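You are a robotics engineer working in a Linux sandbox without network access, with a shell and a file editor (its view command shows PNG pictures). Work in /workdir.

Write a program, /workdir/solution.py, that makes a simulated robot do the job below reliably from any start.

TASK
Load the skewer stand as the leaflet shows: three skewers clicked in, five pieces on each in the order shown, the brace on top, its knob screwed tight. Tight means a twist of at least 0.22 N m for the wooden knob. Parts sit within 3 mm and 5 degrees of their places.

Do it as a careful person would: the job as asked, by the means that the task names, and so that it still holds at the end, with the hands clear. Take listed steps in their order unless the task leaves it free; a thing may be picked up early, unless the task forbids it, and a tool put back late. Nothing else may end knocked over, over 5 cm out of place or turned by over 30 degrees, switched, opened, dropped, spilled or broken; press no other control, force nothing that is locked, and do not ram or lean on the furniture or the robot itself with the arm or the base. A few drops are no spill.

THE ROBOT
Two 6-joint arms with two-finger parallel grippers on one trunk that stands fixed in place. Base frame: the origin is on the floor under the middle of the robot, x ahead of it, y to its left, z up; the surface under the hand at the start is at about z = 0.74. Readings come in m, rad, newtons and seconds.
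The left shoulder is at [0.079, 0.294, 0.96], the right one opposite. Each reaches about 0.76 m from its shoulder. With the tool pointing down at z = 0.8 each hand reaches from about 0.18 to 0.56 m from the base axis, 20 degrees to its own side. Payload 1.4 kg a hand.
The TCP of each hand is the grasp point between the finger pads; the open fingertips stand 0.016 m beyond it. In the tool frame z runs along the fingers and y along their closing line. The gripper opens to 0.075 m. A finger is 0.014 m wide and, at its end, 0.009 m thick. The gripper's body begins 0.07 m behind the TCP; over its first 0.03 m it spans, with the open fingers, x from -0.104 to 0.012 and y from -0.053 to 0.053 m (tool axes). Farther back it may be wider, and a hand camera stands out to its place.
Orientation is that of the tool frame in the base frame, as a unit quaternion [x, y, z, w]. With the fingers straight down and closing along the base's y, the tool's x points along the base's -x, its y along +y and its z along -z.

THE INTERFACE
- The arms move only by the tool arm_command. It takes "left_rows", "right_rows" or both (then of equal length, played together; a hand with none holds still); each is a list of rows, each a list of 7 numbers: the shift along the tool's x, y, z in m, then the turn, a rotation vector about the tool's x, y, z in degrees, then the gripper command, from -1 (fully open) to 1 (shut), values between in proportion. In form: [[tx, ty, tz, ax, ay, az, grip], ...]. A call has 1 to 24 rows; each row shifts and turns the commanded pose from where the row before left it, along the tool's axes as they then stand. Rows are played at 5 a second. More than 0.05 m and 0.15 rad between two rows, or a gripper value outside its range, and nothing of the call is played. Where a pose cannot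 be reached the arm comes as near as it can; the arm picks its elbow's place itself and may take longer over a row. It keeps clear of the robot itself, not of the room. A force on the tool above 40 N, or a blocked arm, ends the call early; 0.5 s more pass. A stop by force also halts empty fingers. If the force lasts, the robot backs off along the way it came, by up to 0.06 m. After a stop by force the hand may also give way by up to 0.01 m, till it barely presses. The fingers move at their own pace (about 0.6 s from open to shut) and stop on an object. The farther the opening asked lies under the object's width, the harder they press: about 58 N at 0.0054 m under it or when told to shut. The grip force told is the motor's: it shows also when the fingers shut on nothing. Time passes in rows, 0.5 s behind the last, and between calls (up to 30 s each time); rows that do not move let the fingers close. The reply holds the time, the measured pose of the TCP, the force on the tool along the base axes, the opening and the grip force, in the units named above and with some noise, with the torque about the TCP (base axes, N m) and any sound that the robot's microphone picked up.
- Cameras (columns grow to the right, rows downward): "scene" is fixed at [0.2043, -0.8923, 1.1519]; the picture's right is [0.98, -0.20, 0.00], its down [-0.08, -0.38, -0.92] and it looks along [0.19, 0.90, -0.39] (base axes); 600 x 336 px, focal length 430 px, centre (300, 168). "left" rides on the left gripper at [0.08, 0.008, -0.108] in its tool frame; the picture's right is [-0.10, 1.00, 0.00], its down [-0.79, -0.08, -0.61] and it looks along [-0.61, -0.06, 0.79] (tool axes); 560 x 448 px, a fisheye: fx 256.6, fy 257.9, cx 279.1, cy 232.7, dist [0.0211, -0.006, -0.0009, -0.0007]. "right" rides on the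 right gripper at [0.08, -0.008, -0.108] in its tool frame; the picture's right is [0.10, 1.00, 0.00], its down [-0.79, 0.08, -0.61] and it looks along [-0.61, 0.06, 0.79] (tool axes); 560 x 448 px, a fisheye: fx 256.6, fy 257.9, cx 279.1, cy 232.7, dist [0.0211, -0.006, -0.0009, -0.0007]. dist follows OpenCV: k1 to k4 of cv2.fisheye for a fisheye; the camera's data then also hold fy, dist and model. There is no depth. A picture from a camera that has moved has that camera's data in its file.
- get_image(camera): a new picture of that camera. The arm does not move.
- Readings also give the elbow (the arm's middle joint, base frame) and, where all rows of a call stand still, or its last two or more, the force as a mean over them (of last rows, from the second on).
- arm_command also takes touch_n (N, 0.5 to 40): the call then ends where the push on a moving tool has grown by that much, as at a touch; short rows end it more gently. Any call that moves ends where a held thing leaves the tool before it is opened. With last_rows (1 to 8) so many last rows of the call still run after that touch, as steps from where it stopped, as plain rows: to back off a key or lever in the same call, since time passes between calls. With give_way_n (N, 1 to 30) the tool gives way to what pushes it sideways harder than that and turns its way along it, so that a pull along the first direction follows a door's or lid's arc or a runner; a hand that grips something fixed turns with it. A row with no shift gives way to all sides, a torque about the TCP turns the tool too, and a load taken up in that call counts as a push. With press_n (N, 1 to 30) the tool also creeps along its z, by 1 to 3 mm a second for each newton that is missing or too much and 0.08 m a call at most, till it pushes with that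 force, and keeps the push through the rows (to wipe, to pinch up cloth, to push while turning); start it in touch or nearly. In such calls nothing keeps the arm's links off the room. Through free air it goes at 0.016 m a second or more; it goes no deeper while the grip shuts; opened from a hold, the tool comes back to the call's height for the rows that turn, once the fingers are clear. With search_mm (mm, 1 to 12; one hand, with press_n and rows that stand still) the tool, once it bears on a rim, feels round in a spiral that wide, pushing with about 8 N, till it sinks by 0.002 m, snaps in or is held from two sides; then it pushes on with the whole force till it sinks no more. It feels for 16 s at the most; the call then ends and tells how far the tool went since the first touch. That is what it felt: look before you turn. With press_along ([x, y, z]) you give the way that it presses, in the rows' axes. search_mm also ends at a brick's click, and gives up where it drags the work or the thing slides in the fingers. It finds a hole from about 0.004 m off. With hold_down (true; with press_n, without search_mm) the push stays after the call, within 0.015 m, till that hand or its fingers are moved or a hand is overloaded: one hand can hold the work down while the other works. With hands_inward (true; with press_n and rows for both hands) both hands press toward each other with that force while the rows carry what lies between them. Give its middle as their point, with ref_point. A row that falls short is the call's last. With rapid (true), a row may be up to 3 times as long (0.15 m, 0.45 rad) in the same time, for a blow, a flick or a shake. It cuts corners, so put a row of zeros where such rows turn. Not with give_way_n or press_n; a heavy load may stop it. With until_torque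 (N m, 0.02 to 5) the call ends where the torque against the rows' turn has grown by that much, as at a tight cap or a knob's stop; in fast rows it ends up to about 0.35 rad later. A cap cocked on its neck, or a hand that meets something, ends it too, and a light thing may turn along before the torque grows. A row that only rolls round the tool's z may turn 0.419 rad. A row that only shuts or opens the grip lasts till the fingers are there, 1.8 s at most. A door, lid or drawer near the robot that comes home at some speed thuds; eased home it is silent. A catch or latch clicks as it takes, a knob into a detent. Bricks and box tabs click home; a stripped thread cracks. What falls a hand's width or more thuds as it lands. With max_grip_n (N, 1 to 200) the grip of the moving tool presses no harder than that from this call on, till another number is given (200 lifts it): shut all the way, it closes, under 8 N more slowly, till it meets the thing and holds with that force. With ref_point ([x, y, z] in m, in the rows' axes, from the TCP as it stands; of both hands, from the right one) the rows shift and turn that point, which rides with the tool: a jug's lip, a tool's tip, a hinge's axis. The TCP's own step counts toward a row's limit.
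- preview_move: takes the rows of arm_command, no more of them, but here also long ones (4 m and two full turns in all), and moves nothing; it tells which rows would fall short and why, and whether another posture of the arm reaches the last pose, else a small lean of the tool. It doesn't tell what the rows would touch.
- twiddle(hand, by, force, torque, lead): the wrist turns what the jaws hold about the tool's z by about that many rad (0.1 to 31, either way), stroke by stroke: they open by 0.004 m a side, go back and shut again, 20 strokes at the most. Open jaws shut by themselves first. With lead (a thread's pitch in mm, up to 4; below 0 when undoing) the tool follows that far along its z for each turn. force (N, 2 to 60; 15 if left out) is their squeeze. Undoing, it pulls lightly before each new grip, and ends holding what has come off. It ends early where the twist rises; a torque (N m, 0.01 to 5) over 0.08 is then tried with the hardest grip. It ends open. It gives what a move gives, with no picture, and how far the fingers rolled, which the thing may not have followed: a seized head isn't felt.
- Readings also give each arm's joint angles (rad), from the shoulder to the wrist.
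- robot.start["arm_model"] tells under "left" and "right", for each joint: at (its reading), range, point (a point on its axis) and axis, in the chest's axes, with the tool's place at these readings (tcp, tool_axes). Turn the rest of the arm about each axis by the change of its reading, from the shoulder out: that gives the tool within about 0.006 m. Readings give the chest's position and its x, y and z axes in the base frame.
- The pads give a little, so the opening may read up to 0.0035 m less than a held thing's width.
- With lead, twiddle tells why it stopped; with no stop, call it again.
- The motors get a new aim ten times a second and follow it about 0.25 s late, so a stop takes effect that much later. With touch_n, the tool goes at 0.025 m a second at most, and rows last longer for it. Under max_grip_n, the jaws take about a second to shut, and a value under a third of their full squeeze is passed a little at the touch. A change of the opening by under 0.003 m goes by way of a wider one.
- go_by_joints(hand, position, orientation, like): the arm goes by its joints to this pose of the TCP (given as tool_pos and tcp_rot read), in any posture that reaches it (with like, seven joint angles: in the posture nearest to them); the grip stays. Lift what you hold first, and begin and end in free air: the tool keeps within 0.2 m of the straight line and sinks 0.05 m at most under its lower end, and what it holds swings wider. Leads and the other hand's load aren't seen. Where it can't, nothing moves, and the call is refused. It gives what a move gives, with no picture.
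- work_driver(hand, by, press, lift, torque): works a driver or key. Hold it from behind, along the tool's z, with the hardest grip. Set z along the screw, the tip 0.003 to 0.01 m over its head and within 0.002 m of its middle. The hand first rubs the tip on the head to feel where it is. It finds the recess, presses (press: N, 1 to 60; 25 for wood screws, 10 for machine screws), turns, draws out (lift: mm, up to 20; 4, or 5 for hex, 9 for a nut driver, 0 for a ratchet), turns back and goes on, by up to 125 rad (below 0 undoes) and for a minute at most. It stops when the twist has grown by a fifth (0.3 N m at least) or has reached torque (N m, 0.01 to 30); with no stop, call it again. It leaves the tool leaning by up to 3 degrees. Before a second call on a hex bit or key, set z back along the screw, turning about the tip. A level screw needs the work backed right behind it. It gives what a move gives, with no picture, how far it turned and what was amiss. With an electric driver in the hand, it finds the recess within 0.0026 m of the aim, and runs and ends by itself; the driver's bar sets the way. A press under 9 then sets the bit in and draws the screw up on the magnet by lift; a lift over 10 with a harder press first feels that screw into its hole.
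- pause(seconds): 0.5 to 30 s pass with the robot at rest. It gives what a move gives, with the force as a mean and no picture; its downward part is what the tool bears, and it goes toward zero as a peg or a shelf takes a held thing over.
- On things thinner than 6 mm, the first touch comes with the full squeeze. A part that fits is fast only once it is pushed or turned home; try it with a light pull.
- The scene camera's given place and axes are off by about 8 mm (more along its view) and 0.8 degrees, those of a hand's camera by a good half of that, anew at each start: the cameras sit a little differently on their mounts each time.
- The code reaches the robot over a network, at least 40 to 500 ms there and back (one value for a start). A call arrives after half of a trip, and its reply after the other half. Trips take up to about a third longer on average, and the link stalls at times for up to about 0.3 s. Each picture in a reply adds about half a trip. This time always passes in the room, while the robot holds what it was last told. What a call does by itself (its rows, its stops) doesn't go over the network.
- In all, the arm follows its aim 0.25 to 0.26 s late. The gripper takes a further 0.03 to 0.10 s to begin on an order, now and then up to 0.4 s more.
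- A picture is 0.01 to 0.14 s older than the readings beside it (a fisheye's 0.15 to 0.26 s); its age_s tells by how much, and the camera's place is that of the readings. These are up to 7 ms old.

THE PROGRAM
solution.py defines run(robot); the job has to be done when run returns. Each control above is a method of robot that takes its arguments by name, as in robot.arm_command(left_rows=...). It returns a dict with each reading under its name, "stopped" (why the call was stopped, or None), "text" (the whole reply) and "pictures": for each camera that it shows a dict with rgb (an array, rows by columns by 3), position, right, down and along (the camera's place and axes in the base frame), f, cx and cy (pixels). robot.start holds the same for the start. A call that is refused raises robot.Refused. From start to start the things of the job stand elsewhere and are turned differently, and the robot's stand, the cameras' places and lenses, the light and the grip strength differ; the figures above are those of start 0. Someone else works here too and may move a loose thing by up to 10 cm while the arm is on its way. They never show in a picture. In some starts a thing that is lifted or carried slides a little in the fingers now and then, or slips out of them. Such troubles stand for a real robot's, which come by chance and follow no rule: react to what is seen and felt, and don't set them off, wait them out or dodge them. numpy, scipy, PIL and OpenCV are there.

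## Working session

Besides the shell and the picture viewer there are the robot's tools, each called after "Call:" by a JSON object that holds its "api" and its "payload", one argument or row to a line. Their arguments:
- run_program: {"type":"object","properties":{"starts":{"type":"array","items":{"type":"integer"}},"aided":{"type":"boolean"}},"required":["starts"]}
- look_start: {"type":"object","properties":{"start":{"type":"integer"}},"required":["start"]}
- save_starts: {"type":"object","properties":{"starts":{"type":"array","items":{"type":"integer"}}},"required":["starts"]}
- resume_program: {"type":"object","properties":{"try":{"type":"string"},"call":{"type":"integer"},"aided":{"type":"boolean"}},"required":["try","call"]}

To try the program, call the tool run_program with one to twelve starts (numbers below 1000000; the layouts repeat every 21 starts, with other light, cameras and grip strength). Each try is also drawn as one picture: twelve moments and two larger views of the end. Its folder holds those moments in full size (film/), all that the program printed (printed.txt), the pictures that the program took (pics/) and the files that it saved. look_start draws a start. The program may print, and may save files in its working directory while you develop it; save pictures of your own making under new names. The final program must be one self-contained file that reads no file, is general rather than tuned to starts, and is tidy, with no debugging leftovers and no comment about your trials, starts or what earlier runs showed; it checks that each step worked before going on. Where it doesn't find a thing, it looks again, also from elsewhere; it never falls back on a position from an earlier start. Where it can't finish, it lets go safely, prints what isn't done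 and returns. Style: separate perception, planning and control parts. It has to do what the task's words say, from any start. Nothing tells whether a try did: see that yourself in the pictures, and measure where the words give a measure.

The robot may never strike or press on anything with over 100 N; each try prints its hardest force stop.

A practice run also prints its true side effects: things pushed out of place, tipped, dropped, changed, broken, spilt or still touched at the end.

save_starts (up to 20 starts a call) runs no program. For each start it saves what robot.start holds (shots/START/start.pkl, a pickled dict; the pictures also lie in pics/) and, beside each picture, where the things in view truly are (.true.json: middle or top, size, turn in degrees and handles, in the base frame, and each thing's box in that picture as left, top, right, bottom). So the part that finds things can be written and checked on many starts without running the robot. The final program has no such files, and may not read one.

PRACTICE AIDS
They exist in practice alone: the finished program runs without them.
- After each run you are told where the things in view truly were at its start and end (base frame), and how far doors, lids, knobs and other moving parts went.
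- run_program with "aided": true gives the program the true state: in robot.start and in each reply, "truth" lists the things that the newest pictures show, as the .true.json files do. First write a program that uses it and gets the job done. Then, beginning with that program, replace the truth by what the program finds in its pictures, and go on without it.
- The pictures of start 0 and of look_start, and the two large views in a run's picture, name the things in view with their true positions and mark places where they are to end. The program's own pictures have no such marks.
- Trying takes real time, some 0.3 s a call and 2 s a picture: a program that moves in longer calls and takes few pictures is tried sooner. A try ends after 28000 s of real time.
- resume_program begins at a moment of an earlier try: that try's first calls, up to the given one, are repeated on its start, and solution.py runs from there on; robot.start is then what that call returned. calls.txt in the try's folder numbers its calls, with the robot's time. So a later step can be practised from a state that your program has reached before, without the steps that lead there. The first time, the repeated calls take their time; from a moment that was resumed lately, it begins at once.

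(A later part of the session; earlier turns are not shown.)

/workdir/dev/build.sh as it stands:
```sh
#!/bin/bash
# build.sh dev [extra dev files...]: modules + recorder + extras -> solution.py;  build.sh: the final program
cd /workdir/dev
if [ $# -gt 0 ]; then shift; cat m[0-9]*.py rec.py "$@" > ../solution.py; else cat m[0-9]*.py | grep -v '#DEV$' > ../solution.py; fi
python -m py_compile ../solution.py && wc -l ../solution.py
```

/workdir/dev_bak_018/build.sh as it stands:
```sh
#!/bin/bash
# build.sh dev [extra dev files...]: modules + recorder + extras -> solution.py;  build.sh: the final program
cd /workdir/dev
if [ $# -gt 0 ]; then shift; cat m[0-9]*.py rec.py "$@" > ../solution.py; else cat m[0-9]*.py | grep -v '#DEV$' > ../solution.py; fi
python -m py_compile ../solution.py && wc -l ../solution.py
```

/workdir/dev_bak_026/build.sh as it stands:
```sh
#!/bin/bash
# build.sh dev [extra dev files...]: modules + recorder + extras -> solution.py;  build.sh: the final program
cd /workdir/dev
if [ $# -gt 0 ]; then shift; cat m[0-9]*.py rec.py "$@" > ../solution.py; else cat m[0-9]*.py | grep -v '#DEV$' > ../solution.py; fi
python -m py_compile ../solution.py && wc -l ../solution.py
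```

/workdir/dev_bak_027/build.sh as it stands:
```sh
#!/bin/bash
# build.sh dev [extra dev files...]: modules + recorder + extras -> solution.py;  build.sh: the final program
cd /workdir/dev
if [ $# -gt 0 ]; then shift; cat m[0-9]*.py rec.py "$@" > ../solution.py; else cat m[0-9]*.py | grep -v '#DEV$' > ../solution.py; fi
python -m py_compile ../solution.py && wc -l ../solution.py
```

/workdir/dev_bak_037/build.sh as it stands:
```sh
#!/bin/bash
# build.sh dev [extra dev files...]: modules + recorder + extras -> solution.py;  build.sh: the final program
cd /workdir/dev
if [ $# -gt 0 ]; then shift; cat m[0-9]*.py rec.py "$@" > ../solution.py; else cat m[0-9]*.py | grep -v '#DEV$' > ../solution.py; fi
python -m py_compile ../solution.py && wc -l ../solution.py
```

```bash
cd /workdir; cp -r dev dev_bak_040; cd dev; ./build.sh; cp ../solution.py /workdir/final_040.py; python -m pyflakes ../solution.py 2>&1 | head; awk 'length>130' ../solution.py | wc -l; ./build.sh dev
```

```text
2311 ../solution.py
python3.13: No module named pyflakes
1
2421 ../solution.py
```

Call:
{"api": "run_program", "payload": {
  "starts": [421,422,423,424,425,432,436,437,438,440]
}}

```text
start 421: the program ran to its end; ended at 1084 s after 527 calls; force stops 0; side effects: none; picture: runs/041_start421/film.png
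truly, at the start (base frame, m): skewer stand middle [0.365, -0.12, 0.831], turned -90.0 degrees; three-armed brace middle [0.299, -0.398, 0.773], turned -84.0 degrees; red onion piece middle [0.234, 0.275, 0.749], turned 62.0 degrees; red onion piece middle [0.512, 0.293, 0.749], turned -119.0 degrees; red onion piece middle [0.389, 0.206, 0.759], turned -107.0 degrees; pork cube middle [0.369, 0.309, 0.753], turned -2.0 degrees; pork cube middle [0.51, -0.207, 0.753], turned -30.0 degrees; pork cube middle [0.456, 0.091, 0.763], turned 1.0 degrees; pickle chunk middle [0.316, 0.23, 0.759], turned -60.0 degrees; pickle chunk middle [0.399, 0.059, 0.759], turned -120.0 degrees; pickle chunk middle [0.319, 0.298, 0.749], turned 90.0 degrees; smoked sausage chunk middle [0.525, 0.083, 0.761], turned -82.0 degrees; smoked sausage chunk middle [0.509, 0.019, 0.751], turned -68.0 degrees; smoked sausage chunk middle [0.507, 0.211, 0.761], turned -64.0 degrees; pineapple chunk middle [0.418, 0.15, 0.76], turned -2.0 degrees; pineapple chunk middle [0.197, -0.065, 0.75], turned -64.0 degrees
truly, at the end (base frame, m): skewer stand middle [0.365, -0.12, 0.831], turned -90.0 degrees; three-armed brace middle [0.348, -0.12, 0.902], turned -90.0 degrees; red onion piece middle [0.397, -0.065, 0.779], turned 71.0 degrees; red onion piece middle [0.3, -0.12, 0.779], turned -107.0 degrees; red onion piece middle [0.397, -0.175, 0.779], turned -144.0 degrees; pork cube middle [0.396, -0.065, 0.802], turned 163.0 degrees; pork cube middle [0.396, -0.175, 0.802], turned -90.0 degrees; pork cube middle [0.302, -0.12, 0.802], turned -14.0 degrees; pickle chunk middle [0.398, -0.064, 0.825], turned -65.0 degrees; pickle chunk middle [0.396, -0.175, 0.825], turned -135.0 degrees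; pickle chunk middle [0.301, -0.119, 0.825], turned 53.0 degrees; smoked sausage chunk middle [0.397, -0.063, 0.846], turned -111.0 degrees; smoked sausage chunk middle [0.397, -0.176, 0.846], turned -112.0 degrees; smoked sausage chunk middle [0.3, -0.12, 0.846], turned -131.0 degrees; pineapple chunk middle [0.397, -0.175, 0.867], turned -30.0 degrees; pineapple chunk middle [0.398, -0.064, 0.867], turned -17.0 degrees
16] agree 0.76
    shows [ 0.56  0.07 -1.6 ] [ 0.01 -0.07  0.2 ] agree 0.62
[427 820s] knob right [ 556.81 -426.73  767.5 ] to [ 362.07 -121.5   944.  ] cost 0.17 tilt 18 hold 18
    ways ['2: 0.78', '1: 0.79', '65: 0.69', '2: 0.79']
    examine [-1.45 -2.87 -0.5 ] tilt 2 agree 0.78
    at [0.25 2.13 0.91] [-1.01 -0.35  0.45] agree 0.85 short [-1.62  0.92 -1.96]
    gap 32.9 held [-0.35  0.14 -1.52]
    in hand [-0.58 -0.1   0.72] [ 0.8  25.47 -0.33] agree 0.83
    stand [-0.53  4.15  1.  ] [ 0.56 -0.17  0.11] agree 0.81
    miss [3.1  3.15] height 18.2 lean 0.9
      aim [-1.16  0.15] twist 0.0 height 10.7
    in hand [ 0.05 -0.16 -0.26] [-0.48  0.52 -0.61] agree 0.84
    stand [-0.39  3.28  0.34] [ 0.41 -0.16  0.03] agree 0.79
    miss [-1.11  1.31] height 12.1 lean 1.5
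      aim [-1.11  1.31] twist 0.0 height 12.1
      aim [-0.63  0.5 ] twist 0.0 height 12.1
      aim [-0.63  0.5 ] twist 0.0 height 12.1
      aim [-0.4   0.09] twist 0.0 height 12.2
    dipped 4.7 off [ 0.65 -1.28] F [ 0.3 -0.9  1.3]
    thread: below mouth 4.7 then 4.9 [ 0.  -0.3  2.7]
    stand [ 2.02 -3.11  1.41] [-0.39 -0.48  0.27] agree 0.65
    shows 0.65336394
    stand [-1.75  3.88  1.92] [ 0.78  0.15 -0.  ] agree 0.50
[453] tighten right angle 3.32 tilt 0 [ 360.87 -120.4   945.9 ]
    stroke [ 362.09 -121.05  208.75] F [2.1 0.3 0.1] M [ 0.   -0.02  0.01]
    stroke [ 362.21 -121.03  206.75] F [ 2.6  1.  -0.2] M [-0.24  0.31  0.05]
    stroke [ 361.   -119.52  205.91] F [3.4 2.4 0.4] M [-0.33  0.47  0.06]
    stroke [ 360.89 -119.56  205.23] F [ 1.9  0.7 -0.3] M [-0.04  0.01  0.03]
    stroke [ 361.57 -121.08  204.86] F [1.3 1.1 0.9] M [-0.16  0.18  0.03]
    stroke [ 361.87 -120.42  204.49] F [2.5 0.  0.7] M [-0.07  0.05  0.04]
    stroke [ 360.43 -118.93  203.68] F [4.8 2.7 1. ] M [-0.4   0.7   0.08]
    stroke [ 360.8  -119.48  201.36] F [1.5 1.2 0.4] M [-0.01  0.01  0.08]
    stroke [ 361.88 -120.91  201.19] F [3.1 1.6 2. ] M [-0.38  0.46  0.04]
    stroke [ 361.09 -119.83  199.95] F [4.1 2.3 1. ] M [-0.33  0.56  0.06]
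    > 517 stopped in row 12 (right hand): the torque grew by the amount asked; the commanded pose is now the measured on
    stroke [ 360.17 -120.09  199.71] F [1.7 2.4 0.7] M [-0.6   0.45 -0.05]
      twist 0.06 [-0.31  0.33  0.01] az 47.9
      twist 0.15 [-0.25  0.27  0.1 ] az 47.6
      twist 0.27 [-0.31  0.35  0.22] az 47.5
      twist 0.32 [-0.29  0.28  0.27] az 47.0
      twist 0.41 [-0.09  0.21  0.36] az 46.2
The stand is loaded and its knob is tight.

start 422: the program ran to its end; ended at 1107 s after 629 calls; force stops 0; side effects: none; picture: runs/041_start422/film.png
truly, at the start (base frame, m): skewer stand middle [0.465, -0.07, 0.831], turned -90.0 degrees; three-armed brace middle [0.414, -0.33, 0.773], turned -90.0 degrees; red onion piece middle [0.539, 0.168, 0.759], turned 172.0 degrees; red onion piece middle [0.675, 0.209, 0.749], turned -91.0 degrees; red onion piece middle [0.354, 0.199, 0.759], turned -78.0 degrees; pork cube middle [0.496, 0.32, 0.759], turned -80.0 degrees; pork cube middle [0.629, -0.029, 0.753], turned -73.0 degrees; pork cube middle [0.302, 0.321, 0.753], turned -137.0 degrees; pickle chunk middle [0.514, 0.365, 0.749], turned -169.0 degrees; pickle chunk middle [0.627, 0.084, 0.755], turned 114.0 degrees; pickle chunk middle [0.444, 0.234, 0.759], turned 174.0 degrees; smoked sausage chunk middle [0.563, 0.075, 0.751], turned 170.0 degrees; smoked sausage chunk middle [0.653, 0.347, 0.751], turned -121.0 degrees; smoked sausage chunk middle [0.515, 0.222, 0.761], turned -173.0 degrees; pineapple chunk middle [0.296, 0.266, 0.75], turned -153.0 degrees; pineapple chunk middle [0.325, 0.029, 0.75], turned -27.0 degrees
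truly, at the end (base frame, m): skewer stand middle [0.465, -0.07, 0.831], turned -90.0 degrees; three-armed brace middle [0.449, -0.07, 0.902], turned -89.0 degrees; red onion piece middle [0.4, -0.07, 0.779], turned -179.0 degrees; red onion piece middle [0.497, -0.014, 0.779], turned -162.0 degrees; red onion piece middle [0.498, -0.125, 0.779], turned -105.0 degrees; pork cube middle [0.498, -0.014, 0.802], turned 149.0 degrees; pork cube middle [0.496, -0.124, 0.802], turned -45.0 degrees; pork cube middle [0.401, -0.069, 0.802], turned -119.0 degrees; pickle chunk middle [0.401, -0.069, 0.825], turned 148.0 degrees; pickle chunk middle [0.497, -0.014, 0.825], turned 101.0 degrees; pickle chunk middle [0.496, -0.125, 0.825], turned 147.0 degrees; smoked sausage chunk middle [0.496, -0.125, 0.846], turned -165.0 degrees; smoked sausage chunk middle [0.498, -0.013, 0.846], turned -163.0 degrees; smoked sausage chunk middle [0.402, -0.07, 0.846], turned 171.0 degrees; pineapple chunk middle [0.4, -0.069, 0.867], turned -134.0 degrees; pineapple chunk middle [0.496, -0.125, 0.867], turned -73.0 degrees
0.1 ] agree 0.81
    stand [-0.37  2.8   1.63] [ 0.23 -0.13  0.36] agree 0.58
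    miss [ 0.49 -0.31] height 21.0 lean 1.4
      aim [1.42 1.82] twist 0.0 height 3.7
      aim [ 0.44 -0.6 ] twist 0.0 height 6.0
    in hand [-1.2   0.42  0.5 ] [-0.61 25.38  4.12] agree 0.86
    stand [-1.47  5.03  2.1 ] [ 0.37 -0.07  0.42] agree 0.64
    miss [-0.25  2.03] height 5.9 lean 0.9
      aim [-0.25  2.03] twist 0.0 height 5.9
      aim [-1.78  0.55] twist 0.0 height 8.2
      aim [0.59 0.01] twist 0.0 height 8.9
    dipped 4.9 off [0.64 0.45] F [-2.4 -0.4 -0.2]
    thread: below mouth 4.9 then 5.0 [-0.2 -1.3 -0.1]
    stand [-0.45 -0.15  2.3 ] [0.07 0.18 0.62] agree 0.65
    shows 0.7138242
    stand [1.17 3.59 2.58] [ 0.95 -0.01 -0.31] agree 0.51
[554] tighten right angle 2.44 tilt 15 [471.54 -78.76 946.56]
    stroke [466.92 -74.99 201.26] F [-1.9 -1.3  0.1] M [ 0.17 -0.04  0.04]
    stroke [467.52 -75.81 207.32] F [-1.4 -0.5  0. ] M [-0.05  0.06  0.03]
    stroke [467.74 -75.22 207.33] F [ 0.8 -0.3  2.3] M [-0.02  0.05  0.04]
    stroke [467.14 -75.14 206.73] F [-1.7 -4.3  0.1] M [ 0.47 -0.38  0.04]
    stroke [468.36 -76.26 205.6 ] F [-3.  -2.9 -1. ] M [ 0.07 -0.02  0.04]
    stroke [467.55 -75.64 204.73] F [-1.1 -2.5  0.8] M [ 0.29 -0.24  0.05]
    stroke [467.58 -75.48 205.06] F [-0.2 -0.1  0.8] M [-0.21  0.14  0.04]
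    stroke [467.4  -75.75 204.52] F [-0.6 -0.4  0. ] M [-0.45  0.39  0.01]
    stroke [467.47 -75.23 204.69] F [-0.9 -1.  -0.4] M [-0.17  0.19  0.  ]
    stroke [468.4  -76.69 204.62] F [1.1 1.  2.3] M [-0.31  0.26  0.02]
    stroke [468.06 -75.74 201.27] F [-2.2 -2.4 -1.9] M [ 0.38 -0.3   0.05]
    stroke [468.18 -76.53 202.01] F [-1.1  0.  -0.5] M [-0.23  0.31  0.04]
    stroke [468.14 -76.15 203.9 ] F [-1.4 -1.8  0.9] M [-0.1   0.03  0.06]
    stroke [468.34 -75.68 199.94] F [-2.  -3.7 -0.9] M [ 0.29 -0.22  0.02]
    > 613 stopped in row 21 (right hand): the torque grew by the amount asked; the commanded pose is now the measured on
    stroke [468.08 -76.99 204.82] F [ 0.2 -0.5 -0.2] M [ 0.02  0.01 -0.07]
      twist 0.08 [ 0.28 -0.22  0.01] az 59.2
      twist 0.19 [ 0.13 -0.07  0.12] az 59.1
      twist 0.29 [0.03 0.   0.22] az 58.9
      twist 0.31 [-0.12  0.07  0.24] az 57.9
      twist 0.39 [ 0.11 -0.04  0.32] az 57.1
      twist 0.37 [ 0.12 -0.1   0.3 ] az 56.2
      twist 0.37 [-0.13  0.09  0.3 ] az 55.4
      twist 0.37 [-0.05  0.08  0.3 ] az 54.4
      twist 0.44 [ 0.08 -0.08  0.37] az 53.4
The stand is loaded and its knob is tight.

start 423: the program ran to its end; ended at 1104 s after 527 calls; force stops 0; side effects: none; picture: runs/041_start423/film.png
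truly, at the start (base frame, m): skewer stand middle [0.367, -0.116, 0.831], turned -92.0 degrees; three-armed brace middle [0.3, -0.397, 0.773], turned -86.0 degrees; red onion piece middle [0.444, 0.145, 0.759], turned 35.0 degrees; red onion piece middle [0.474, 0.288, 0.749], turned -108.0 degrees; red onion piece middle [0.391, 0.287, 0.749], turned -77.0 degrees; pork cube middle [0.267, 0.205, 0.763], turned -73.0 degrees; pork cube middle [0.511, -0.198, 0.753], turned 149.0 degrees; pork cube middle [0.382, 0.084, 0.763], turned -87.0 degrees; pickle chunk middle [0.555, 0.218, 0.754], turned 98.0 degrees; pickle chunk middle [0.541, 0.293, 0.749], turned 163.0 degrees; pickle chunk middle [0.41, 0.034, 0.755], turned 8.0 degrees; smoked sausage chunk middle [0.192, 0.158, 0.751], turned 0.0 degrees; smoked sausage chunk middle [0.331, 0.246, 0.761], turned 95.0 degrees; smoked sausage chunk middle [0.528, -0.092, 0.751], turned 50.0 degrees; pineapple chunk middle [0.383, 0.205, 0.76], turned -10.0 degrees; pineapple chunk middle [0.48, 0.211, 0.76], turned 45.0 degrees
truly, at the end (base frame, m): skewer stand middle [0.366, -0.116, 0.831], turned -92.0 degrees; three-armed brace middle [0.35, -0.115, 0.902], turned -92.0 degrees; red onion piece middle [0.396, -0.173, 0.779], turned 77.0 degrees; red onion piece middle [0.399, -0.061, 0.779], turned -108.0 degrees; red onion piece middle [0.302, -0.114, 0.779], turned -44.0 degrees; pork cube middle [0.303, -0.113, 0.802], turned -17.0 degrees; pork cube middle [0.397, -0.173, 0.802], turned 120.0 degrees; pork cube middle [0.399, -0.061, 0.802], turned -44.0 degrees; pickle chunk middle [0.303, -0.115, 0.825], turned 9.0 degrees; pickle chunk middle [0.4, -0.06, 0.825], turned 154.0 degrees; pickle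 chunk middle [0.396, -0.171, 0.825], turned 150.0 degrees; smoked sausage chunk middle [0.4, -0.061, 0.846], turned 86.0 degrees; smoked sausage chunk middle [0.303, -0.114, 0.846], turned 44.0 degrees; smoked sausage chunk middle [0.397, -0.172, 0.846], turned 16.0 degrees; pineapple chunk middle [0.302, -0.114, 0.867], turned -63.0 degrees; pineapple chunk middle [0.399, -0.06, 0.867], turned 44.0 degrees
nob [ 544.65 -453.47  767.96] tilt 0 score 0.95 1
Setback with the knob: it isn't where it was
[430 843s] knob right [ 544.65 -453.47  767.96] to [ 357.68 -120.62  944.  ] cost 0.17 tilt 18 hold 18
    ways ['1: 0.82', '1: 0.82', '57: 0.77', '1: 0.83']
    examine [-1.01 -0.54 -0.96] tilt 1 agree 0.82
    at [0.36 2.28 1.04] [0.36 1.34 0.28] agree 0.79 short [-1.47  0.17 -2.47]
    gap 33.6 held [-1.48  0.17 -2.45]
    in hand [-0.88  0.23  1.75] [ 0.04 -1.92 -0.78] agree 0.96
    stand [-0.95  3.65  0.8 ] [ 0.19 -0.2  -0.06] agree 0.70
    miss [-0.14  0.65] height 22.9 lean 2.1
      aim [0.77 1.04] twist 0.0 height 6.4
      aim [ 0.41 -0.84] twist 0.0 height 5.9
    in hand [-0.9   0.35  1.74] [ 0.11 -1.95  0.75] agree 0.88
    stand [-2.08  3.01 -0.64] [-0.03 -0.04 -0.1 ] agree 0.73
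    miss [ 0.02 -0.8 ] height 7.3 lean 0.4
      aim [ 0.02 -0.8 ] twist 0.0 height 7.3
      aim [-0.58  1.3 ] twist 0.0 height 7.8
      aim [-0.33 -0.12] twist 0.0 height 7.2
    dipped 5.5 off [ 0.74 -0.04] F [ 0.6 -0.2  0.1]
    thread: below mouth 5.5 then 5.3 [1.2 0.4 0.6]
    stand [-0.32  1.5   0.7 ] [ 0.27 -0.15  0.11] agree 0.68
    shows 0.6921927
    stand [-0.11  4.18  0.32] [ 0.57 -0.38 -0.17] agree 0.48
[453] tighten right angle 3.32 tilt 0 [ 356.21 -118.47  944.31]
    stroke [ 357.26 -119.25  207.71] F [2.4 0.5 2.7] M [-0.12  0.11  0.05]
    stroke [ 356.44 -118.02  205.  ] F [ 1.2 -0.5  0.1] M [0.06 0.04 0.02]
    stroke [ 356.5  -117.6   205.41] F [1.7 0.  0.7] M [-0.01 -0.02  0.04]
    stroke [ 356.83 -118.45  204.28] F [1.6 0.9 0.3] M [0.03 0.12 0.05]
    stroke [ 356.76 -118.27  204.15] F [1.4 1.2 0.3] M [ 0.06 -0.04  0.05]
    stroke [ 356.87 -118.03  202.62] F [ 1.3 -0.2  1.8] M [-0.09  0.21  0.05]
    stroke [ 356.34 -118.05  203.25] F [1.  0.5 1.8] M [-0.01  0.    0.02]
    stroke [ 357.1  -117.98  201.53] F [3.1 1.2 2.2] M [-0.17  0.41  0.06]
    stroke [ 356.14 -117.76  201.59] F [1.5 0.6 1.8] M [-0.08  0.17  0.05]
    stroke [ 356.53 -117.31  200.61] F [ 2.4 -0.1  0.8] M [0.04 0.08 0.07]
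    > 517 stopped in row 12 (right hand): the torque grew by the amount asked; the commanded pose is now the measured on
    stroke [ 355.83 -119.5   198.33] F [-1.6  0.6  0.4] M [-0.23  0.16 -0.12]
      twist 0.14 [-0.09  0.12  0.02] az 46.8
      twist 0.20 [-0.07  0.1   0.08] az 46.8
      twist 0.34 [-0.13  0.1   0.22] az 46.7
      twist 0.30 [0.03 0.   0.18] az 46.5
      twist 0.52 [-0.16  0.19  0.4 ] az 46.2
The stand is loaded and its knob is tight.

start 424: the program ran to its end; ended at 1064 s after 602 calls; force stops 0; side effects: none; picture: runs/041_start424/film.png
truly, at the start (base frame, m): skewer stand middle [0.456, -0.114, 0.831], turned -91.0 degrees; three-armed brace middle [0.389, -0.391, 0.773], turned -94.0 degrees; red onion piece middle [0.522, 0.084, 0.759], turned -129.0 degrees; red onion piece middle [0.67, 0.163, 0.749], turned -50.0 degrees; red onion piece middle [0.354, 0.149, 0.759], turned -78.0 degrees; pork cube middle [0.427, 0.19, 0.763], turned 21.0 degrees; pork cube middle [0.626, 0.057, 0.763], turned 149.0 degrees; pork cube middle [0.618, -0.035, 0.753], turned -10.0 degrees; pickle chunk middle [0.609, 0.297, 0.749], turned 51.0 degrees; pickle chunk middle [0.297, -0.028, 0.749], turned 134.0 degrees; pickle chunk middle [0.411, 0.31, 0.749], turned -41.0 degrees; smoked sausage chunk middle [0.48, 0.203, 0.761], turned 110.0 degrees; smoked sausage chunk middle [0.292, 0.146, 0.751], turned -83.0 degrees; smoked sausage chunk middle [0.342, 0.286, 0.751], turned -18.0 degrees; pineapple chunk middle [0.47, 0.281, 0.75], turned 31.0 degrees; pineapple chunk middle [0.325, 0.2, 0.76], turned -5.0 degrees
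truly, at the end (base frame, m): skewer stand middle [0.456, -0.114, 0.831], turned -91.0 degrees; three-armed brace middle [0.44, -0.113, 0.902], turned -91.0 degrees; red onion piece middle [0.488, -0.169, 0.779], turned -132.0 degrees; red onion piece middle [0.49, -0.06, 0.779], turned -99.0 degrees; red onion piece middle [0.392, -0.114, 0.779], turned -159.0 degrees; pork cube middle [0.393, -0.113, 0.802], turned -62.0 degrees; pork cube middle [0.49, -0.06, 0.802], turned 148.0 degrees; pork cube middle [0.487, -0.17, 0.802], turned 45.0 degrees; pickle chunk middle [0.393, -0.112, 0.825], turned 28.0 degrees; pickle chunk middle [0.488, -0.171, 0.825], turned 114.0 degrees; pickle chunk middle [0.49, -0.06, 0.825], turned -93.0 degrees; smoked sausage chunk middle [0.491, -0.06, 0.846], turned 88.0 degrees; smoked sausage chunk middle [0.486, -0.171, 0.846], turned -95.0 degrees; smoked sausage chunk middle [0.392, -0.112, 0.846], turned 18.0 degrees; pineapple chunk middle [0.393, -0.113, 0.867], turned 43.0 degrees; pineapple chunk middle [0.487, -0.171, 0.867], turned -75.0 degrees
ht 15.7
    in hand [-0.15  0.15  0.36] [-0.49 -0.32 -3.91] agree 0.70
    stand [-0.85  0.92  0.87] [-0.21  0.13 -0.33] agree 0.56
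    miss [-0.08  0.94] height 16.3 lean 0.9
      aim [-1.83  1.47] twist 0.0 height 11.4
      aim [1.43 0.13] twist 0.0 height 11.9
      aim [-0.09  0.19] twist 0.0 height 12.7
    in hand [-0.14  0.07  0.49] [-0.69 -0.59 -1.01] agree 0.72
    stand [0.02 0.61 1.54] [-0.22  0.05 -0.31] agree 0.55
    miss [ 0.25 -0.28] height 11.9 lean 1.1
      aim [ 0.25 -0.28] twist 0.0 height 11.9
    dipped 0.8 off [1.36 0.77] F [-1.3  0.   0.1]
    thread: below mouth 0.8 then 2.4 [-0.6 -1.9 -2.1]
    > 474 stopped in row 4 (right hand): the held thing left the tool; the commanded pose is now the measured one
    pulled 13.8 [-0.9 -0.2 -0.7]
Setback with the knob: it slipped out of the jaws
    follow stand [-1.11  2.01 -0.  ] [0.38, 0.27, 0.29, 0.31, 0.38, 0.39, 0.38, 0.29, 0.28, 0.28, 0.27]
search 501 12 {'skewer': 0, 'onion': 0, 'pork': 0, 'pickle': 0, 'sausage': 0, 'pineapple': 0, 'brace': 0, 'knob': 0}
Setback with the knob: it isn't to be seen
    follow stand [-0.73  1.19  0.  ] [0.33, 0.21, 0.23, 0.25, 0.31, 0.33, 0.33, 0.25, 0.24, 0.24, 0.24]
search 526 12 {'skewer': 0, 'onion': 0, 'pork': 0, 'pickle': 0, 'sausage': 0, 'pineapple': 0, 'brace': 0, 'knob': 0}
Setback with the knob: it isn't to be seen
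    follow stand [-0.97  0.   -0.  ] [0.38, 0.28, 0.31, 0.33, 0.37, 0.38, 0.36, 0.32, 0.29, 0.27, 0.27]
search 550 11 {'skewer': 0, 'onion': 0, 'pork': 0, 'pickle': 0, 'sausage': 0, 'pineapple': 0, 'brace': 0, 'knob': 0}
Setback with the knob: it isn't to be seen
    follow stand [-0.36  0.89 -0.  ] [0.38, 0.28, 0.29, 0.33, 0.37, 0.38, 0.39, 0.31, 0.3, 0.28, 0.28]
search 576 12 {'skewer': 0, 'onion': 0, 'pork': 0, 'pickle': 0, 'sausage': 0, 'pineapple': 0, 'brace': 0, 'knob': 0}
Setback with the knob: it isn't to be seen
    follow stand [-0.55  0.73  0.  ] [0.33, 0.24, 0.25, 0.27, 0.33, 0.34, 0.35, 0.27, 0.25, 0.25, 0.25]
search 601 12 {'skewer': 0, 'onion': 0, 'pork': 0, 'pickle': 0, 'sausage': 0, 'pineapple': 0, 'brace': 0, 'knob': 0}
Traceback (most recent call last):
  File "solution.py", line 2350, in run
    job.work()
    ~~~~~~~~^^
  File "solution.py", line 1939, in work
    self.load_stand()
    ~~~~~~~~~~~~~~~^^
  File "solution.py", line 1949, in load_stand
    raise Setback(f"no {kind.name} is to be had")
<run_path>.Setback: no knob is to be had
Giving up: no knob is to be had
Not done: 1 x knob, tightening the knob

start 425: the program ran to its end; ended at 996 s after 519 calls; force stops 0; side effects: none; picture: runs/041_start425/film.png
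truly, at the start (base frame, m): skewer stand middle [0.351, -0.114, 0.831], turned -91.0 degrees; three-armed brace middle [0.312, -0.355, 0.773], turned -103.0 degrees; red onion piece middle [0.316, 0.085, 0.759], turned -91.0 degrees; red onion piece middle [0.377, 0.191, 0.759], turned -176.0 degrees; red onion piece middle [0.322, 0.214, 0.759], turned 71.0 degrees; pork cube middle [0.433, 0.302, 0.753], turned 133.0 degrees; pork cube middle [0.593, 0.157, 0.753], turned -154.0 degrees; pork cube middle [0.345, 0.287, 0.753], turned -137.0 degrees; pickle chunk middle [0.606, 0.221, 0.749], turned -155.0 degrees; pickle chunk middle [0.518, -0.061, 0.749], turned -20.0 degrees; pickle chunk middle [0.284, 0.299, 0.749], turned 160.0 degrees; smoked sausage chunk middle [0.568, 0.279, 0.751], turned 171.0 degrees; smoked sausage chunk middle [0.231, 0.272, 0.756], turned -92.0 degrees; smoked sausage chunk middle [0.527, 0.031, 0.757], turned -143.0 degrees; pineapple chunk middle [0.459, 0.221, 0.76], turned -133.0 degrees; pineapple chunk middle [0.197, 0.2, 0.75], turned -43.0 degrees
truly, at the end (base frame, m): skewer stand middle [0.35, -0.114, 0.831], turned -91.0 degrees; three-armed brace middle [0.334, -0.113, 0.902], turned -90.0 degrees; red onion piece middle [0.381, -0.17, 0.779], turned -140.0 degrees; red onion piece middle [0.382, -0.059, 0.779], turned 96.0 degrees; red onion piece middle [0.287, -0.112, 0.779], turned 98.0 degrees; pork cube middle [0.382, -0.058, 0.802], turned 60.0 degrees; pork cube middle [0.381, -0.17, 0.802], turned 120.0 degrees; pork cube middle [0.287, -0.113, 0.802], turned -111.0 degrees; pickle chunk middle [0.383, -0.059, 0.825], turned -176.0 degrees; pickle chunk middle [0.381, -0.169, 0.825], turned -44.0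 degrees; pickle chunk middle [0.287, -0.112, 0.825], turned 20.0 degrees; smoked sausage chunk middle [0.286, -0.112, 0.846], turned 102.0 degrees; smoked sausage chunk middle [0.384, -0.058, 0.846], turned 15.0 degrees; smoked sausage chunk middle [0.381, -0.17, 0.846], turned -168.0 degrees; pineapple chunk middle [0.287, -0.113, 0.867], turned -151.0 degrees; pineapple chunk middle [0.381, -0.17, 0.867], turned -108.0 degrees
0.66  0.33 -1.39] [-0.18 -0.82 -0.09] agree 0.68
[419 742s] knob right [ 438.14 -491.48  767.77] to [ 351.03 -112.09  944.  ] cost 0.24 tilt 10 hold 10
    ways ['6: 0.80', '55: 0.77', '5: 0.81', '20: 0.73']
    examine [-2.08 -2.82 -0.77] tilt 6 agree 0.80
    at [ 0.89  0.16 -1.23] [0.42 0.28 0.04] agree 0.87 short [-1.42  3.2  -0.1 ]
    gap 33.0 held [-0.72  0.46 -0.22]
    in hand [-0.07  0.17  0.63] [-1.25 -0.57  0.97] agree 0.85
    stand [1.16 3.59 2.41] [ 0.27 -0.37  0.24] agree 0.77
    miss [-0.81  3.55] height 18.8 lean 1.7
      aim [0.12 0.82] twist 0.0 height 9.7
    in hand [-0.39  0.07  1.11] [-0.08 24.65 -7.12] agree 0.85
    stand [1.55 1.57 1.67] [ 0.13 -0.27  0.05] agree 0.78
    miss [ 0.23 -1.17] height 10.1 lean 1.3
      aim [ 0.23 -1.17] twist 0.0 height 10.1
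      aim [1.71 1.07] twist 0.0 height 9.6
      aim [1.03 0.15] twist 0.0 height 10.1
      aim [-0.47 -0.08] twist 0.0 height 10.1
    dipped 5.6 off [-0.36 -0.1 ] F [-0.5 -0.6 -3.2]
    thread: below mouth 5.6 then 5.2 [0.6 0.3 0.5]
    stand [-1.32 -0.49  1.95] [-0.26  0.03  0.42] agree 0.77
    shows 0.6275764
    stand [-0.55  3.53  2.37] [ 0.52 -0.18  0.09] agree 0.50
[444] tighten right angle 3.32 tilt 0 [ 349.83 -110.4   946.37]
    stroke [ 350.72 -111.66  209.43] F [3.1 1.3 0.6] M [-0.23  0.4   0.05]
    stroke [ 350.78 -111.24  208.19] F [2.2 1.1 1.3] M [-0.1   0.26  0.05]
    stroke [ 351.29 -112.16  208.26] F [3.1 1.3 1.3] M [-0.13  0.29  0.07]
    stroke [ 350.87 -111.23  206.1 ] F [2.5 0.3 0.6] M [-0.05  0.14  0.04]
    stroke [ 350.99 -111.15  206.26] F [3.5 1.  1.2] M [-0.27  0.43  0.05]
    stroke [ 350.92 -111.55  205.68] F [3.1 0.  1.2] M [-0.15  0.35  0.01]
    stroke [ 350.75 -110.33  204.73] F [ 1.8 -1.1  0.7] M [0.04 0.   0.07]
    stroke [ 351.16 -112.    204.21] F [2.3 1.  2.1] M [-0.28  0.47  0.03]
    stroke [ 351.14 -111.42  202.51] F [3.5 1.3 1. ] M [-0.25  0.45  0.03]
    stroke [ 351.19 -111.79  203.59] F [2.4 1.5 1.3] M [-0.23  0.21  0.05]
    > 508 stopped in row 12 (right hand): the torque grew by the amount asked; the commanded pose is now the measured on
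    stroke [ 350.81 -111.98  200.84] F [ 0.1  0.6 -0.3] M [-0.3   0.22 -0.07]
      twist 0.11 [-0.19  0.18  0.04] az 46.4
      twist 0.20 [-0.14  0.12  0.13] az 46.3
      twist 0.29 [-0.34  0.41  0.22] az 46.2
      twist 0.36 [-0.27  0.32  0.29] az 45.9
      twist 0.40 [-0.09  0.17  0.33] az 45.1
      twist 0.48 [-0.3   0.35  0.41] az 44.5
The stand is loaded and its knob is tight.

start 432: the program ran to its end; ended at 980 s after 539 calls; force stops 0; side effects: none; picture: runs/041_start432/film.png
truly, at the start (base frame, m): skewer stand middle [0.415, -0.12, 0.831], turned -90.0 degrees; three-armed brace middle [0.364, -0.38, 0.773], turned -90.0 degrees; red onion piece middle [0.243, 0.08, 0.749], turned 83.0 degrees; red onion piece middle [0.655, 0.222, 0.749], turned -149.0 degrees; red onion piece middle [0.322, 0.248, 0.759], turned -54.0 degrees; pork cube middle [0.474, 0.229, 0.763], turned -165.0 degrees; pork cube middle [0.484, 0.023, 0.753], turned -59.0 degrees; pork cube middle [0.558, -0.073, 0.753], turned 33.0 degrees; pickle chunk middle [0.54, 0.232, 0.759], turned -20.0 degrees; pickle chunk middle [0.64, 0.158, 0.749], turned 139.0 degrees; pickle chunk middle [0.494, 0.137, 0.759], turned 103.0 degrees; smoked sausage chunk middle [0.552, 0.083, 0.761], turned -6.0 degrees; smoked sausage chunk middle [0.248, 0.179, 0.751], turned 179.0 degrees; smoked sausage chunk middle [0.59, 0.289, 0.751], turned 104.0 degrees; pineapple chunk middle [0.367, 0.15, 0.76], turned -81.0 degrees; pineapple chunk middle [0.456, 0.313, 0.75], turned 104.0 degrees
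truly, at the end (base frame, m): skewer stand middle [0.415, -0.12, 0.831], turned -90.0 degrees; three-armed brace middle [0.399, -0.121, 0.902], turned -90.0 degrees; red onion piece middle [0.447, -0.176, 0.779], turned -9.0 degrees; red onion piece middle [0.447, -0.064, 0.779], turned 155.0 degrees; red onion piece middle [0.35, -0.12, 0.779], turned -31.0 degrees; pork cube middle [0.447, -0.064, 0.802], turned 133.0 degrees; pork cube middle [0.446, -0.176, 0.802], turned -59.0 degrees; pork cube middle [0.351, -0.121, 0.802], turned 29.0 degrees; pickle chunk middle [0.352, -0.12, 0.825], turned -88.0 degrees; pickle chunk middle [0.447, -0.066, 0.825], turned 113.0 degrees; pickle chunk middle [0.447, -0.176, 0.825], turned 95.0 degrees; smoked sausage chunk middle [0.35, -0.12, 0.846], turned -52.0 degrees; smoked sausage chunk middle [0.447, -0.176, 0.846], turned 133.0 degrees; smoked sausage chunk middle [0.448, -0.064, 0.846], turned 106.0 degrees; pineapple chunk middle [0.447, -0.176, 0.867], turned -61.0 degrees; pineapple chunk middle [0.35, -0.119, 0.867], turned 29.0 degrees
0.76', '1: 0.74', '65: 0.64', '40: 0.56']
    examine [-3.49 -2.23  0.44] tilt 1 agree 0.76
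    at [ 0.16  0.57 -0.25] [-0.52  0.32 -1.39] agree 0.74 short [ 1.91 -0.    1.94]
    gap 33.3 held [0.65 0.44 1.28]
    in hand [-1.44  0.72  1.59] [ 1.24 10.97  3.4 ] agree 0.84
    stand [-1.    4.1   0.61] [0.35 0.11 0.21] agree 0.66
    miss [4.84 3.76] height 20.3 lean 2.0
      aim [4.82 1.13] twist 0.0 height 8.6
      aim [-1.7  -0.16] twist 0.0 height 9.4
      aim [2.59 0.9 ] twist 0.0 height 7.9
      aim [-0.73  0.59] twist 0.0 height 9.1
    in hand [-0.84  0.61  0.71] [ 1.14 -0.16 -0.47] agree 0.84
    stand [0.17 3.83 1.11] [ 0.36 -0.    0.26] agree 0.61
    miss [0.11 1.63] height 9.2 lean 2.0
      aim [0.11 1.63] twist 0.0 height 9.2
      aim [0.6  1.02] twist 0.0 height 9.2
      aim [ 0.51 -0.63] twist 0.0 height 9.5
      aim [-0.67  0.13] twist 0.0 height 9.5
      aim [-0.   -0.99] twist 0.0 height 9.5
      aim [2.04 2.09] twist 0.0 height 8.8
    dipped 2.0 off [-1.09  1.23] F [ 0.8 -0.6  0.3]
    thread: below mouth 2.0 then 4.8 [ 0.3 -1.6 -1.1]
    stand [ 0.63 -1.85  1.54] [0.03 0.37 0.49] agree 0.67
    shows 0.76923114
    stand [-0.87  3.5   0.61] [0.36 0.08 0.19] agree 0.48
[465] tighten right angle 3.32 tilt 5 [ 418.97 -115.56  944.61]
    stroke [ 419.14 -117.78  205.89] F [1.4 0.3 1.3] M [-0.05  0.02  0.04]
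    stroke [ 418.97 -116.8   203.26] F [2.1 0.4 0.5] M [ 0.05 -0.06  0.06]
    stroke [ 418.43 -117.17  201.85] F [2.1 1.7 0.2] M [-0.1   0.28  0.04]
    stroke [ 418.77 -117.02  201.58] F [2.8 1.6 0.9] M [-0.14  0.28  0.04]
    stroke [ 418.44 -116.6   201.94] F [ 3.4  1.2 -0.2] M [-0.08  0.18  0.05]
    stroke [ 418.65 -116.2   200.98] F [4.4 1.9 2.5] M [-0.15  0.46  0.05]
    stroke [ 418.38 -117.08  199.55] F [3.3 1.6 0.5] M [-0.21  0.51  0.01]
    stroke [ 419.01 -116.73  200.62] F [1.3 0.6 0.1] M [-0.1   0.17  0.06]
    stroke [ 418.48 -116.66  198.95] F [4.7 1.6 1.3] M [-0.25  0.57  0.05]
    stroke [ 418.96 -116.75  198.07] F [1.6 1.4 0. ] M [-0.03  0.02  0.04]
    > 529 stopped in row 13 (right hand): the torque grew by the amount asked; the commanded pose is now the measured on
    stroke [ 418.1  -116.75  194.82] F [-0.9  0.4  0. ] M [-0.26  0.35 -0.1 ]
      twist 0.13 [-0.17  0.28  0.03] az 31.1
      twist 0.23 [-0.1   0.2   0.13] az 31.0
      twist 0.25 [-0.09  0.16  0.15] az 31.0
      twist 0.39 [-0.03  0.15  0.29] az 30.7
      twist 0.45 [0.01 0.01 0.35] az 30.4
The stand is loaded and its knob is tight.

start 436: the program ran to its end; ended at 327 s after 216 calls; force stops 0; side effects: none; picture: runs/041_start436/film.png
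truly, at the start (base frame, m): skewer stand middle [0.413, -0.118, 0.831], turned -91.0 degrees; three-armed brace middle [0.339, -0.378, 0.773], turned -99.0 degrees; red onion piece middle [0.503, 0.165, 0.759], turned 98.0 degrees; red onion piece middle [0.474, 0.036, 0.757], turned 46.0 degrees; red onion piece middle [0.503, 0.226, 0.759], turned 153.0 degrees; pork cube middle [0.367, 0.267, 0.759], turned -64.0 degrees; pork cube middle [0.546, 0.053, 0.763], turned -123.0 degrees; pork cube middle [0.553, -0.014, 0.753], turned 2.0 degrees; pickle chunk middle [0.276, 0.273, 0.749], turned -110.0 degrees; pickle chunk middle [0.641, 0.255, 0.749], turned 62.0 degrees; pickle chunk middle [0.505, 0.293, 0.749], turned 66.0 degrees; smoked sausage chunk middle [0.431, 0.201, 0.761], turned -35.0 degrees; smoked sausage chunk middle [0.347, 0.188, 0.761], turned -68.0 degrees; smoked sausage chunk middle [0.447, 0.315, 0.751], turned -78.0 degrees; pineapple chunk middle [0.631, 0.173, 0.75], turned 102.0 degrees; pineapple chunk middle [0.244, 0.188, 0.75], turned -153.0 degrees
truly, at the end (base frame, m): skewer stand middle [0.413, -0.118, 0.831], turned -91.0 degrees; three-armed brace middle [0.339, -0.378, 0.773], turned -99.0 degrees; red onion piece middle [0.503, 0.165, 0.759], turned 98.0 degrees; red onion piece middle [0.474, 0.036, 0.757], turned 46.0 degrees; red onion piece middle [0.503, 0.226, 0.759], turned 153.0 degrees; pork cube middle [0.367, 0.267, 0.759], turned -64.0 degrees; pork cube middle [0.546, 0.053, 0.763], turned -123.0 degrees; pork cube middle [0.553, -0.014, 0.753], turned 2.0 degrees; pickle chunk middle [0.276, 0.273, 0.749], turned -110.0 degrees; pickle chunk middle [0.641, 0.255, 0.749], turned 62.0 degrees; pickle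 chunk middle [0.505, 0.293, 0.749], turned 66.0 degrees; smoked sausage chunk middle [0.431, 0.201, 0.761], turned -35.0 degrees; smoked sausage chunk middle [0.347, 0.188, 0.761], turned -68.0 degrees; smoked sausage chunk middle [0.447, 0.315, 0.751], turned -78.0 degrees; pineapple chunk middle [0.631, 0.173, 0.75], turned 102.0 degrees; pineapple chunk middle [0.244, 0.188, 0.75], turned -153.0 degrees
9 4
    new sausage [341.34 189.39 762.71] tilt 0 score 1.08 4
    new pickle [634.4  257.63 748.67] tilt 0 score 1.07 4
    new pickle [498.14 295.19 749.1 ] tilt 0 score 1.07 4
    new pork [546.96 -11.51 753.5 ] tilt 0 score 1.05 4
    new sausage [425.53 202.74 762.14] tilt 0 score 1.02 4
    new onion [496.73 227.89 759.84] tilt 0 score 1.02 4
    new onion [467.49  38.75 757.16] tilt 29 score 0.99 4
    new pork [359.78 268.28 759.68] tilt 23 score 0.98 4
    new pickle [269.8  273.87 750.55] tilt 0 score 0.98 4
    new pork [539.43  56.02 764.34] tilt 0 score 1.11 2
    new sausage [440.85 317.88 751.76] tilt 0 score 0.77 4
    new knob [ 570.79 -170.83  766.86] tilt 0 score 0.99 4
search 190 12 {'skewer': 0, 'onion': 3, 'pork': 3, 'pickle': 3, 'sausage': 3, 'pineapple': 3, 'brace': 1, 'knob': 1}
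Setback with the skewer: it isn't to be seen
    follow stand [-1.4 -1.3 -0. ] [0.54, 0.37, 0.37, 0.38, 0.5, 0.54, 0.46, 0.36, 0.36, 0.36, 0.37]
    new pineapple [553.09 248.67 761.26] tilt 0 score 1.18 4
    new sausage [424.43 202.11 762.23] tilt 0 score 1.17 4
    new pineapple [624.63 174.07 749.58] tilt 0 score 1.14 4
    new pineapple [237.26 189.04 751.52] tilt 0 score 1.10 4
    new pickle [632.99 255.94 749.05] tilt 0 score 1.09 4
    new pork [538.85  54.84 763.82] tilt 0 score 1.07 4
    new sausage [340.5  188.93 763.11] tilt 0 score 1.07 4
    new pickle [497.66 294.11 748.88] tilt 0 score 1.07 4
    new onion [496.41 227.06 759.4 ] tilt 0 score 1.05 4
    new onion [496.03 166.2  760.12] tilt 0 score 1.02 4
    new pork [359.41 267.74 760.16] tilt 25 score 1.00 4
    new onion [466.75  38.43 757.35] tilt 29 score 1.00 4
    new pickle [270.1  274.05 751.28] tilt 12 score 0.99 4
    new pork [545.85 -12.33 753.11] tilt 0 score 0.97 4
    new sausage [439.77 316.97 751.25] tilt 0 score 0.85 4
    new knob [ 570.61 -171.62  766.49] tilt 0 score 0.96 4
search 215 12 {'skewer': 0, 'onion': 3, 'pork': 3, 'pickle': 3, 'sausage': 3, 'pineapple': 3, 'brace': 1, 'knob': 1}
Traceback (most recent call last):
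  File "solution.py", line 2350, in run
    job.work()
    ~~~~~~~~^^
  File "solution.py", line 1939, in work
    self.load_stand()
    ~~~~~~~~~~~~~~~^^
  File "solution.py", line 1949, in load_stand
    raise Setback(f"no {kind.name} is to be had")
<run_path>.Setback: no skewer is to be had
Giving up: no skewer is to be had
Not done: 1 x skewer, 3 x onion, 3 x pork, 3 x pickle, 3 x sausage, 3 x pineapple, 1 x brace, 1 x knob, tightening the knob

start 437: the program ran to its end; ended at 1001 s after 586 calls; force stops 0; side effects: none; picture: runs/041_start437/film.png
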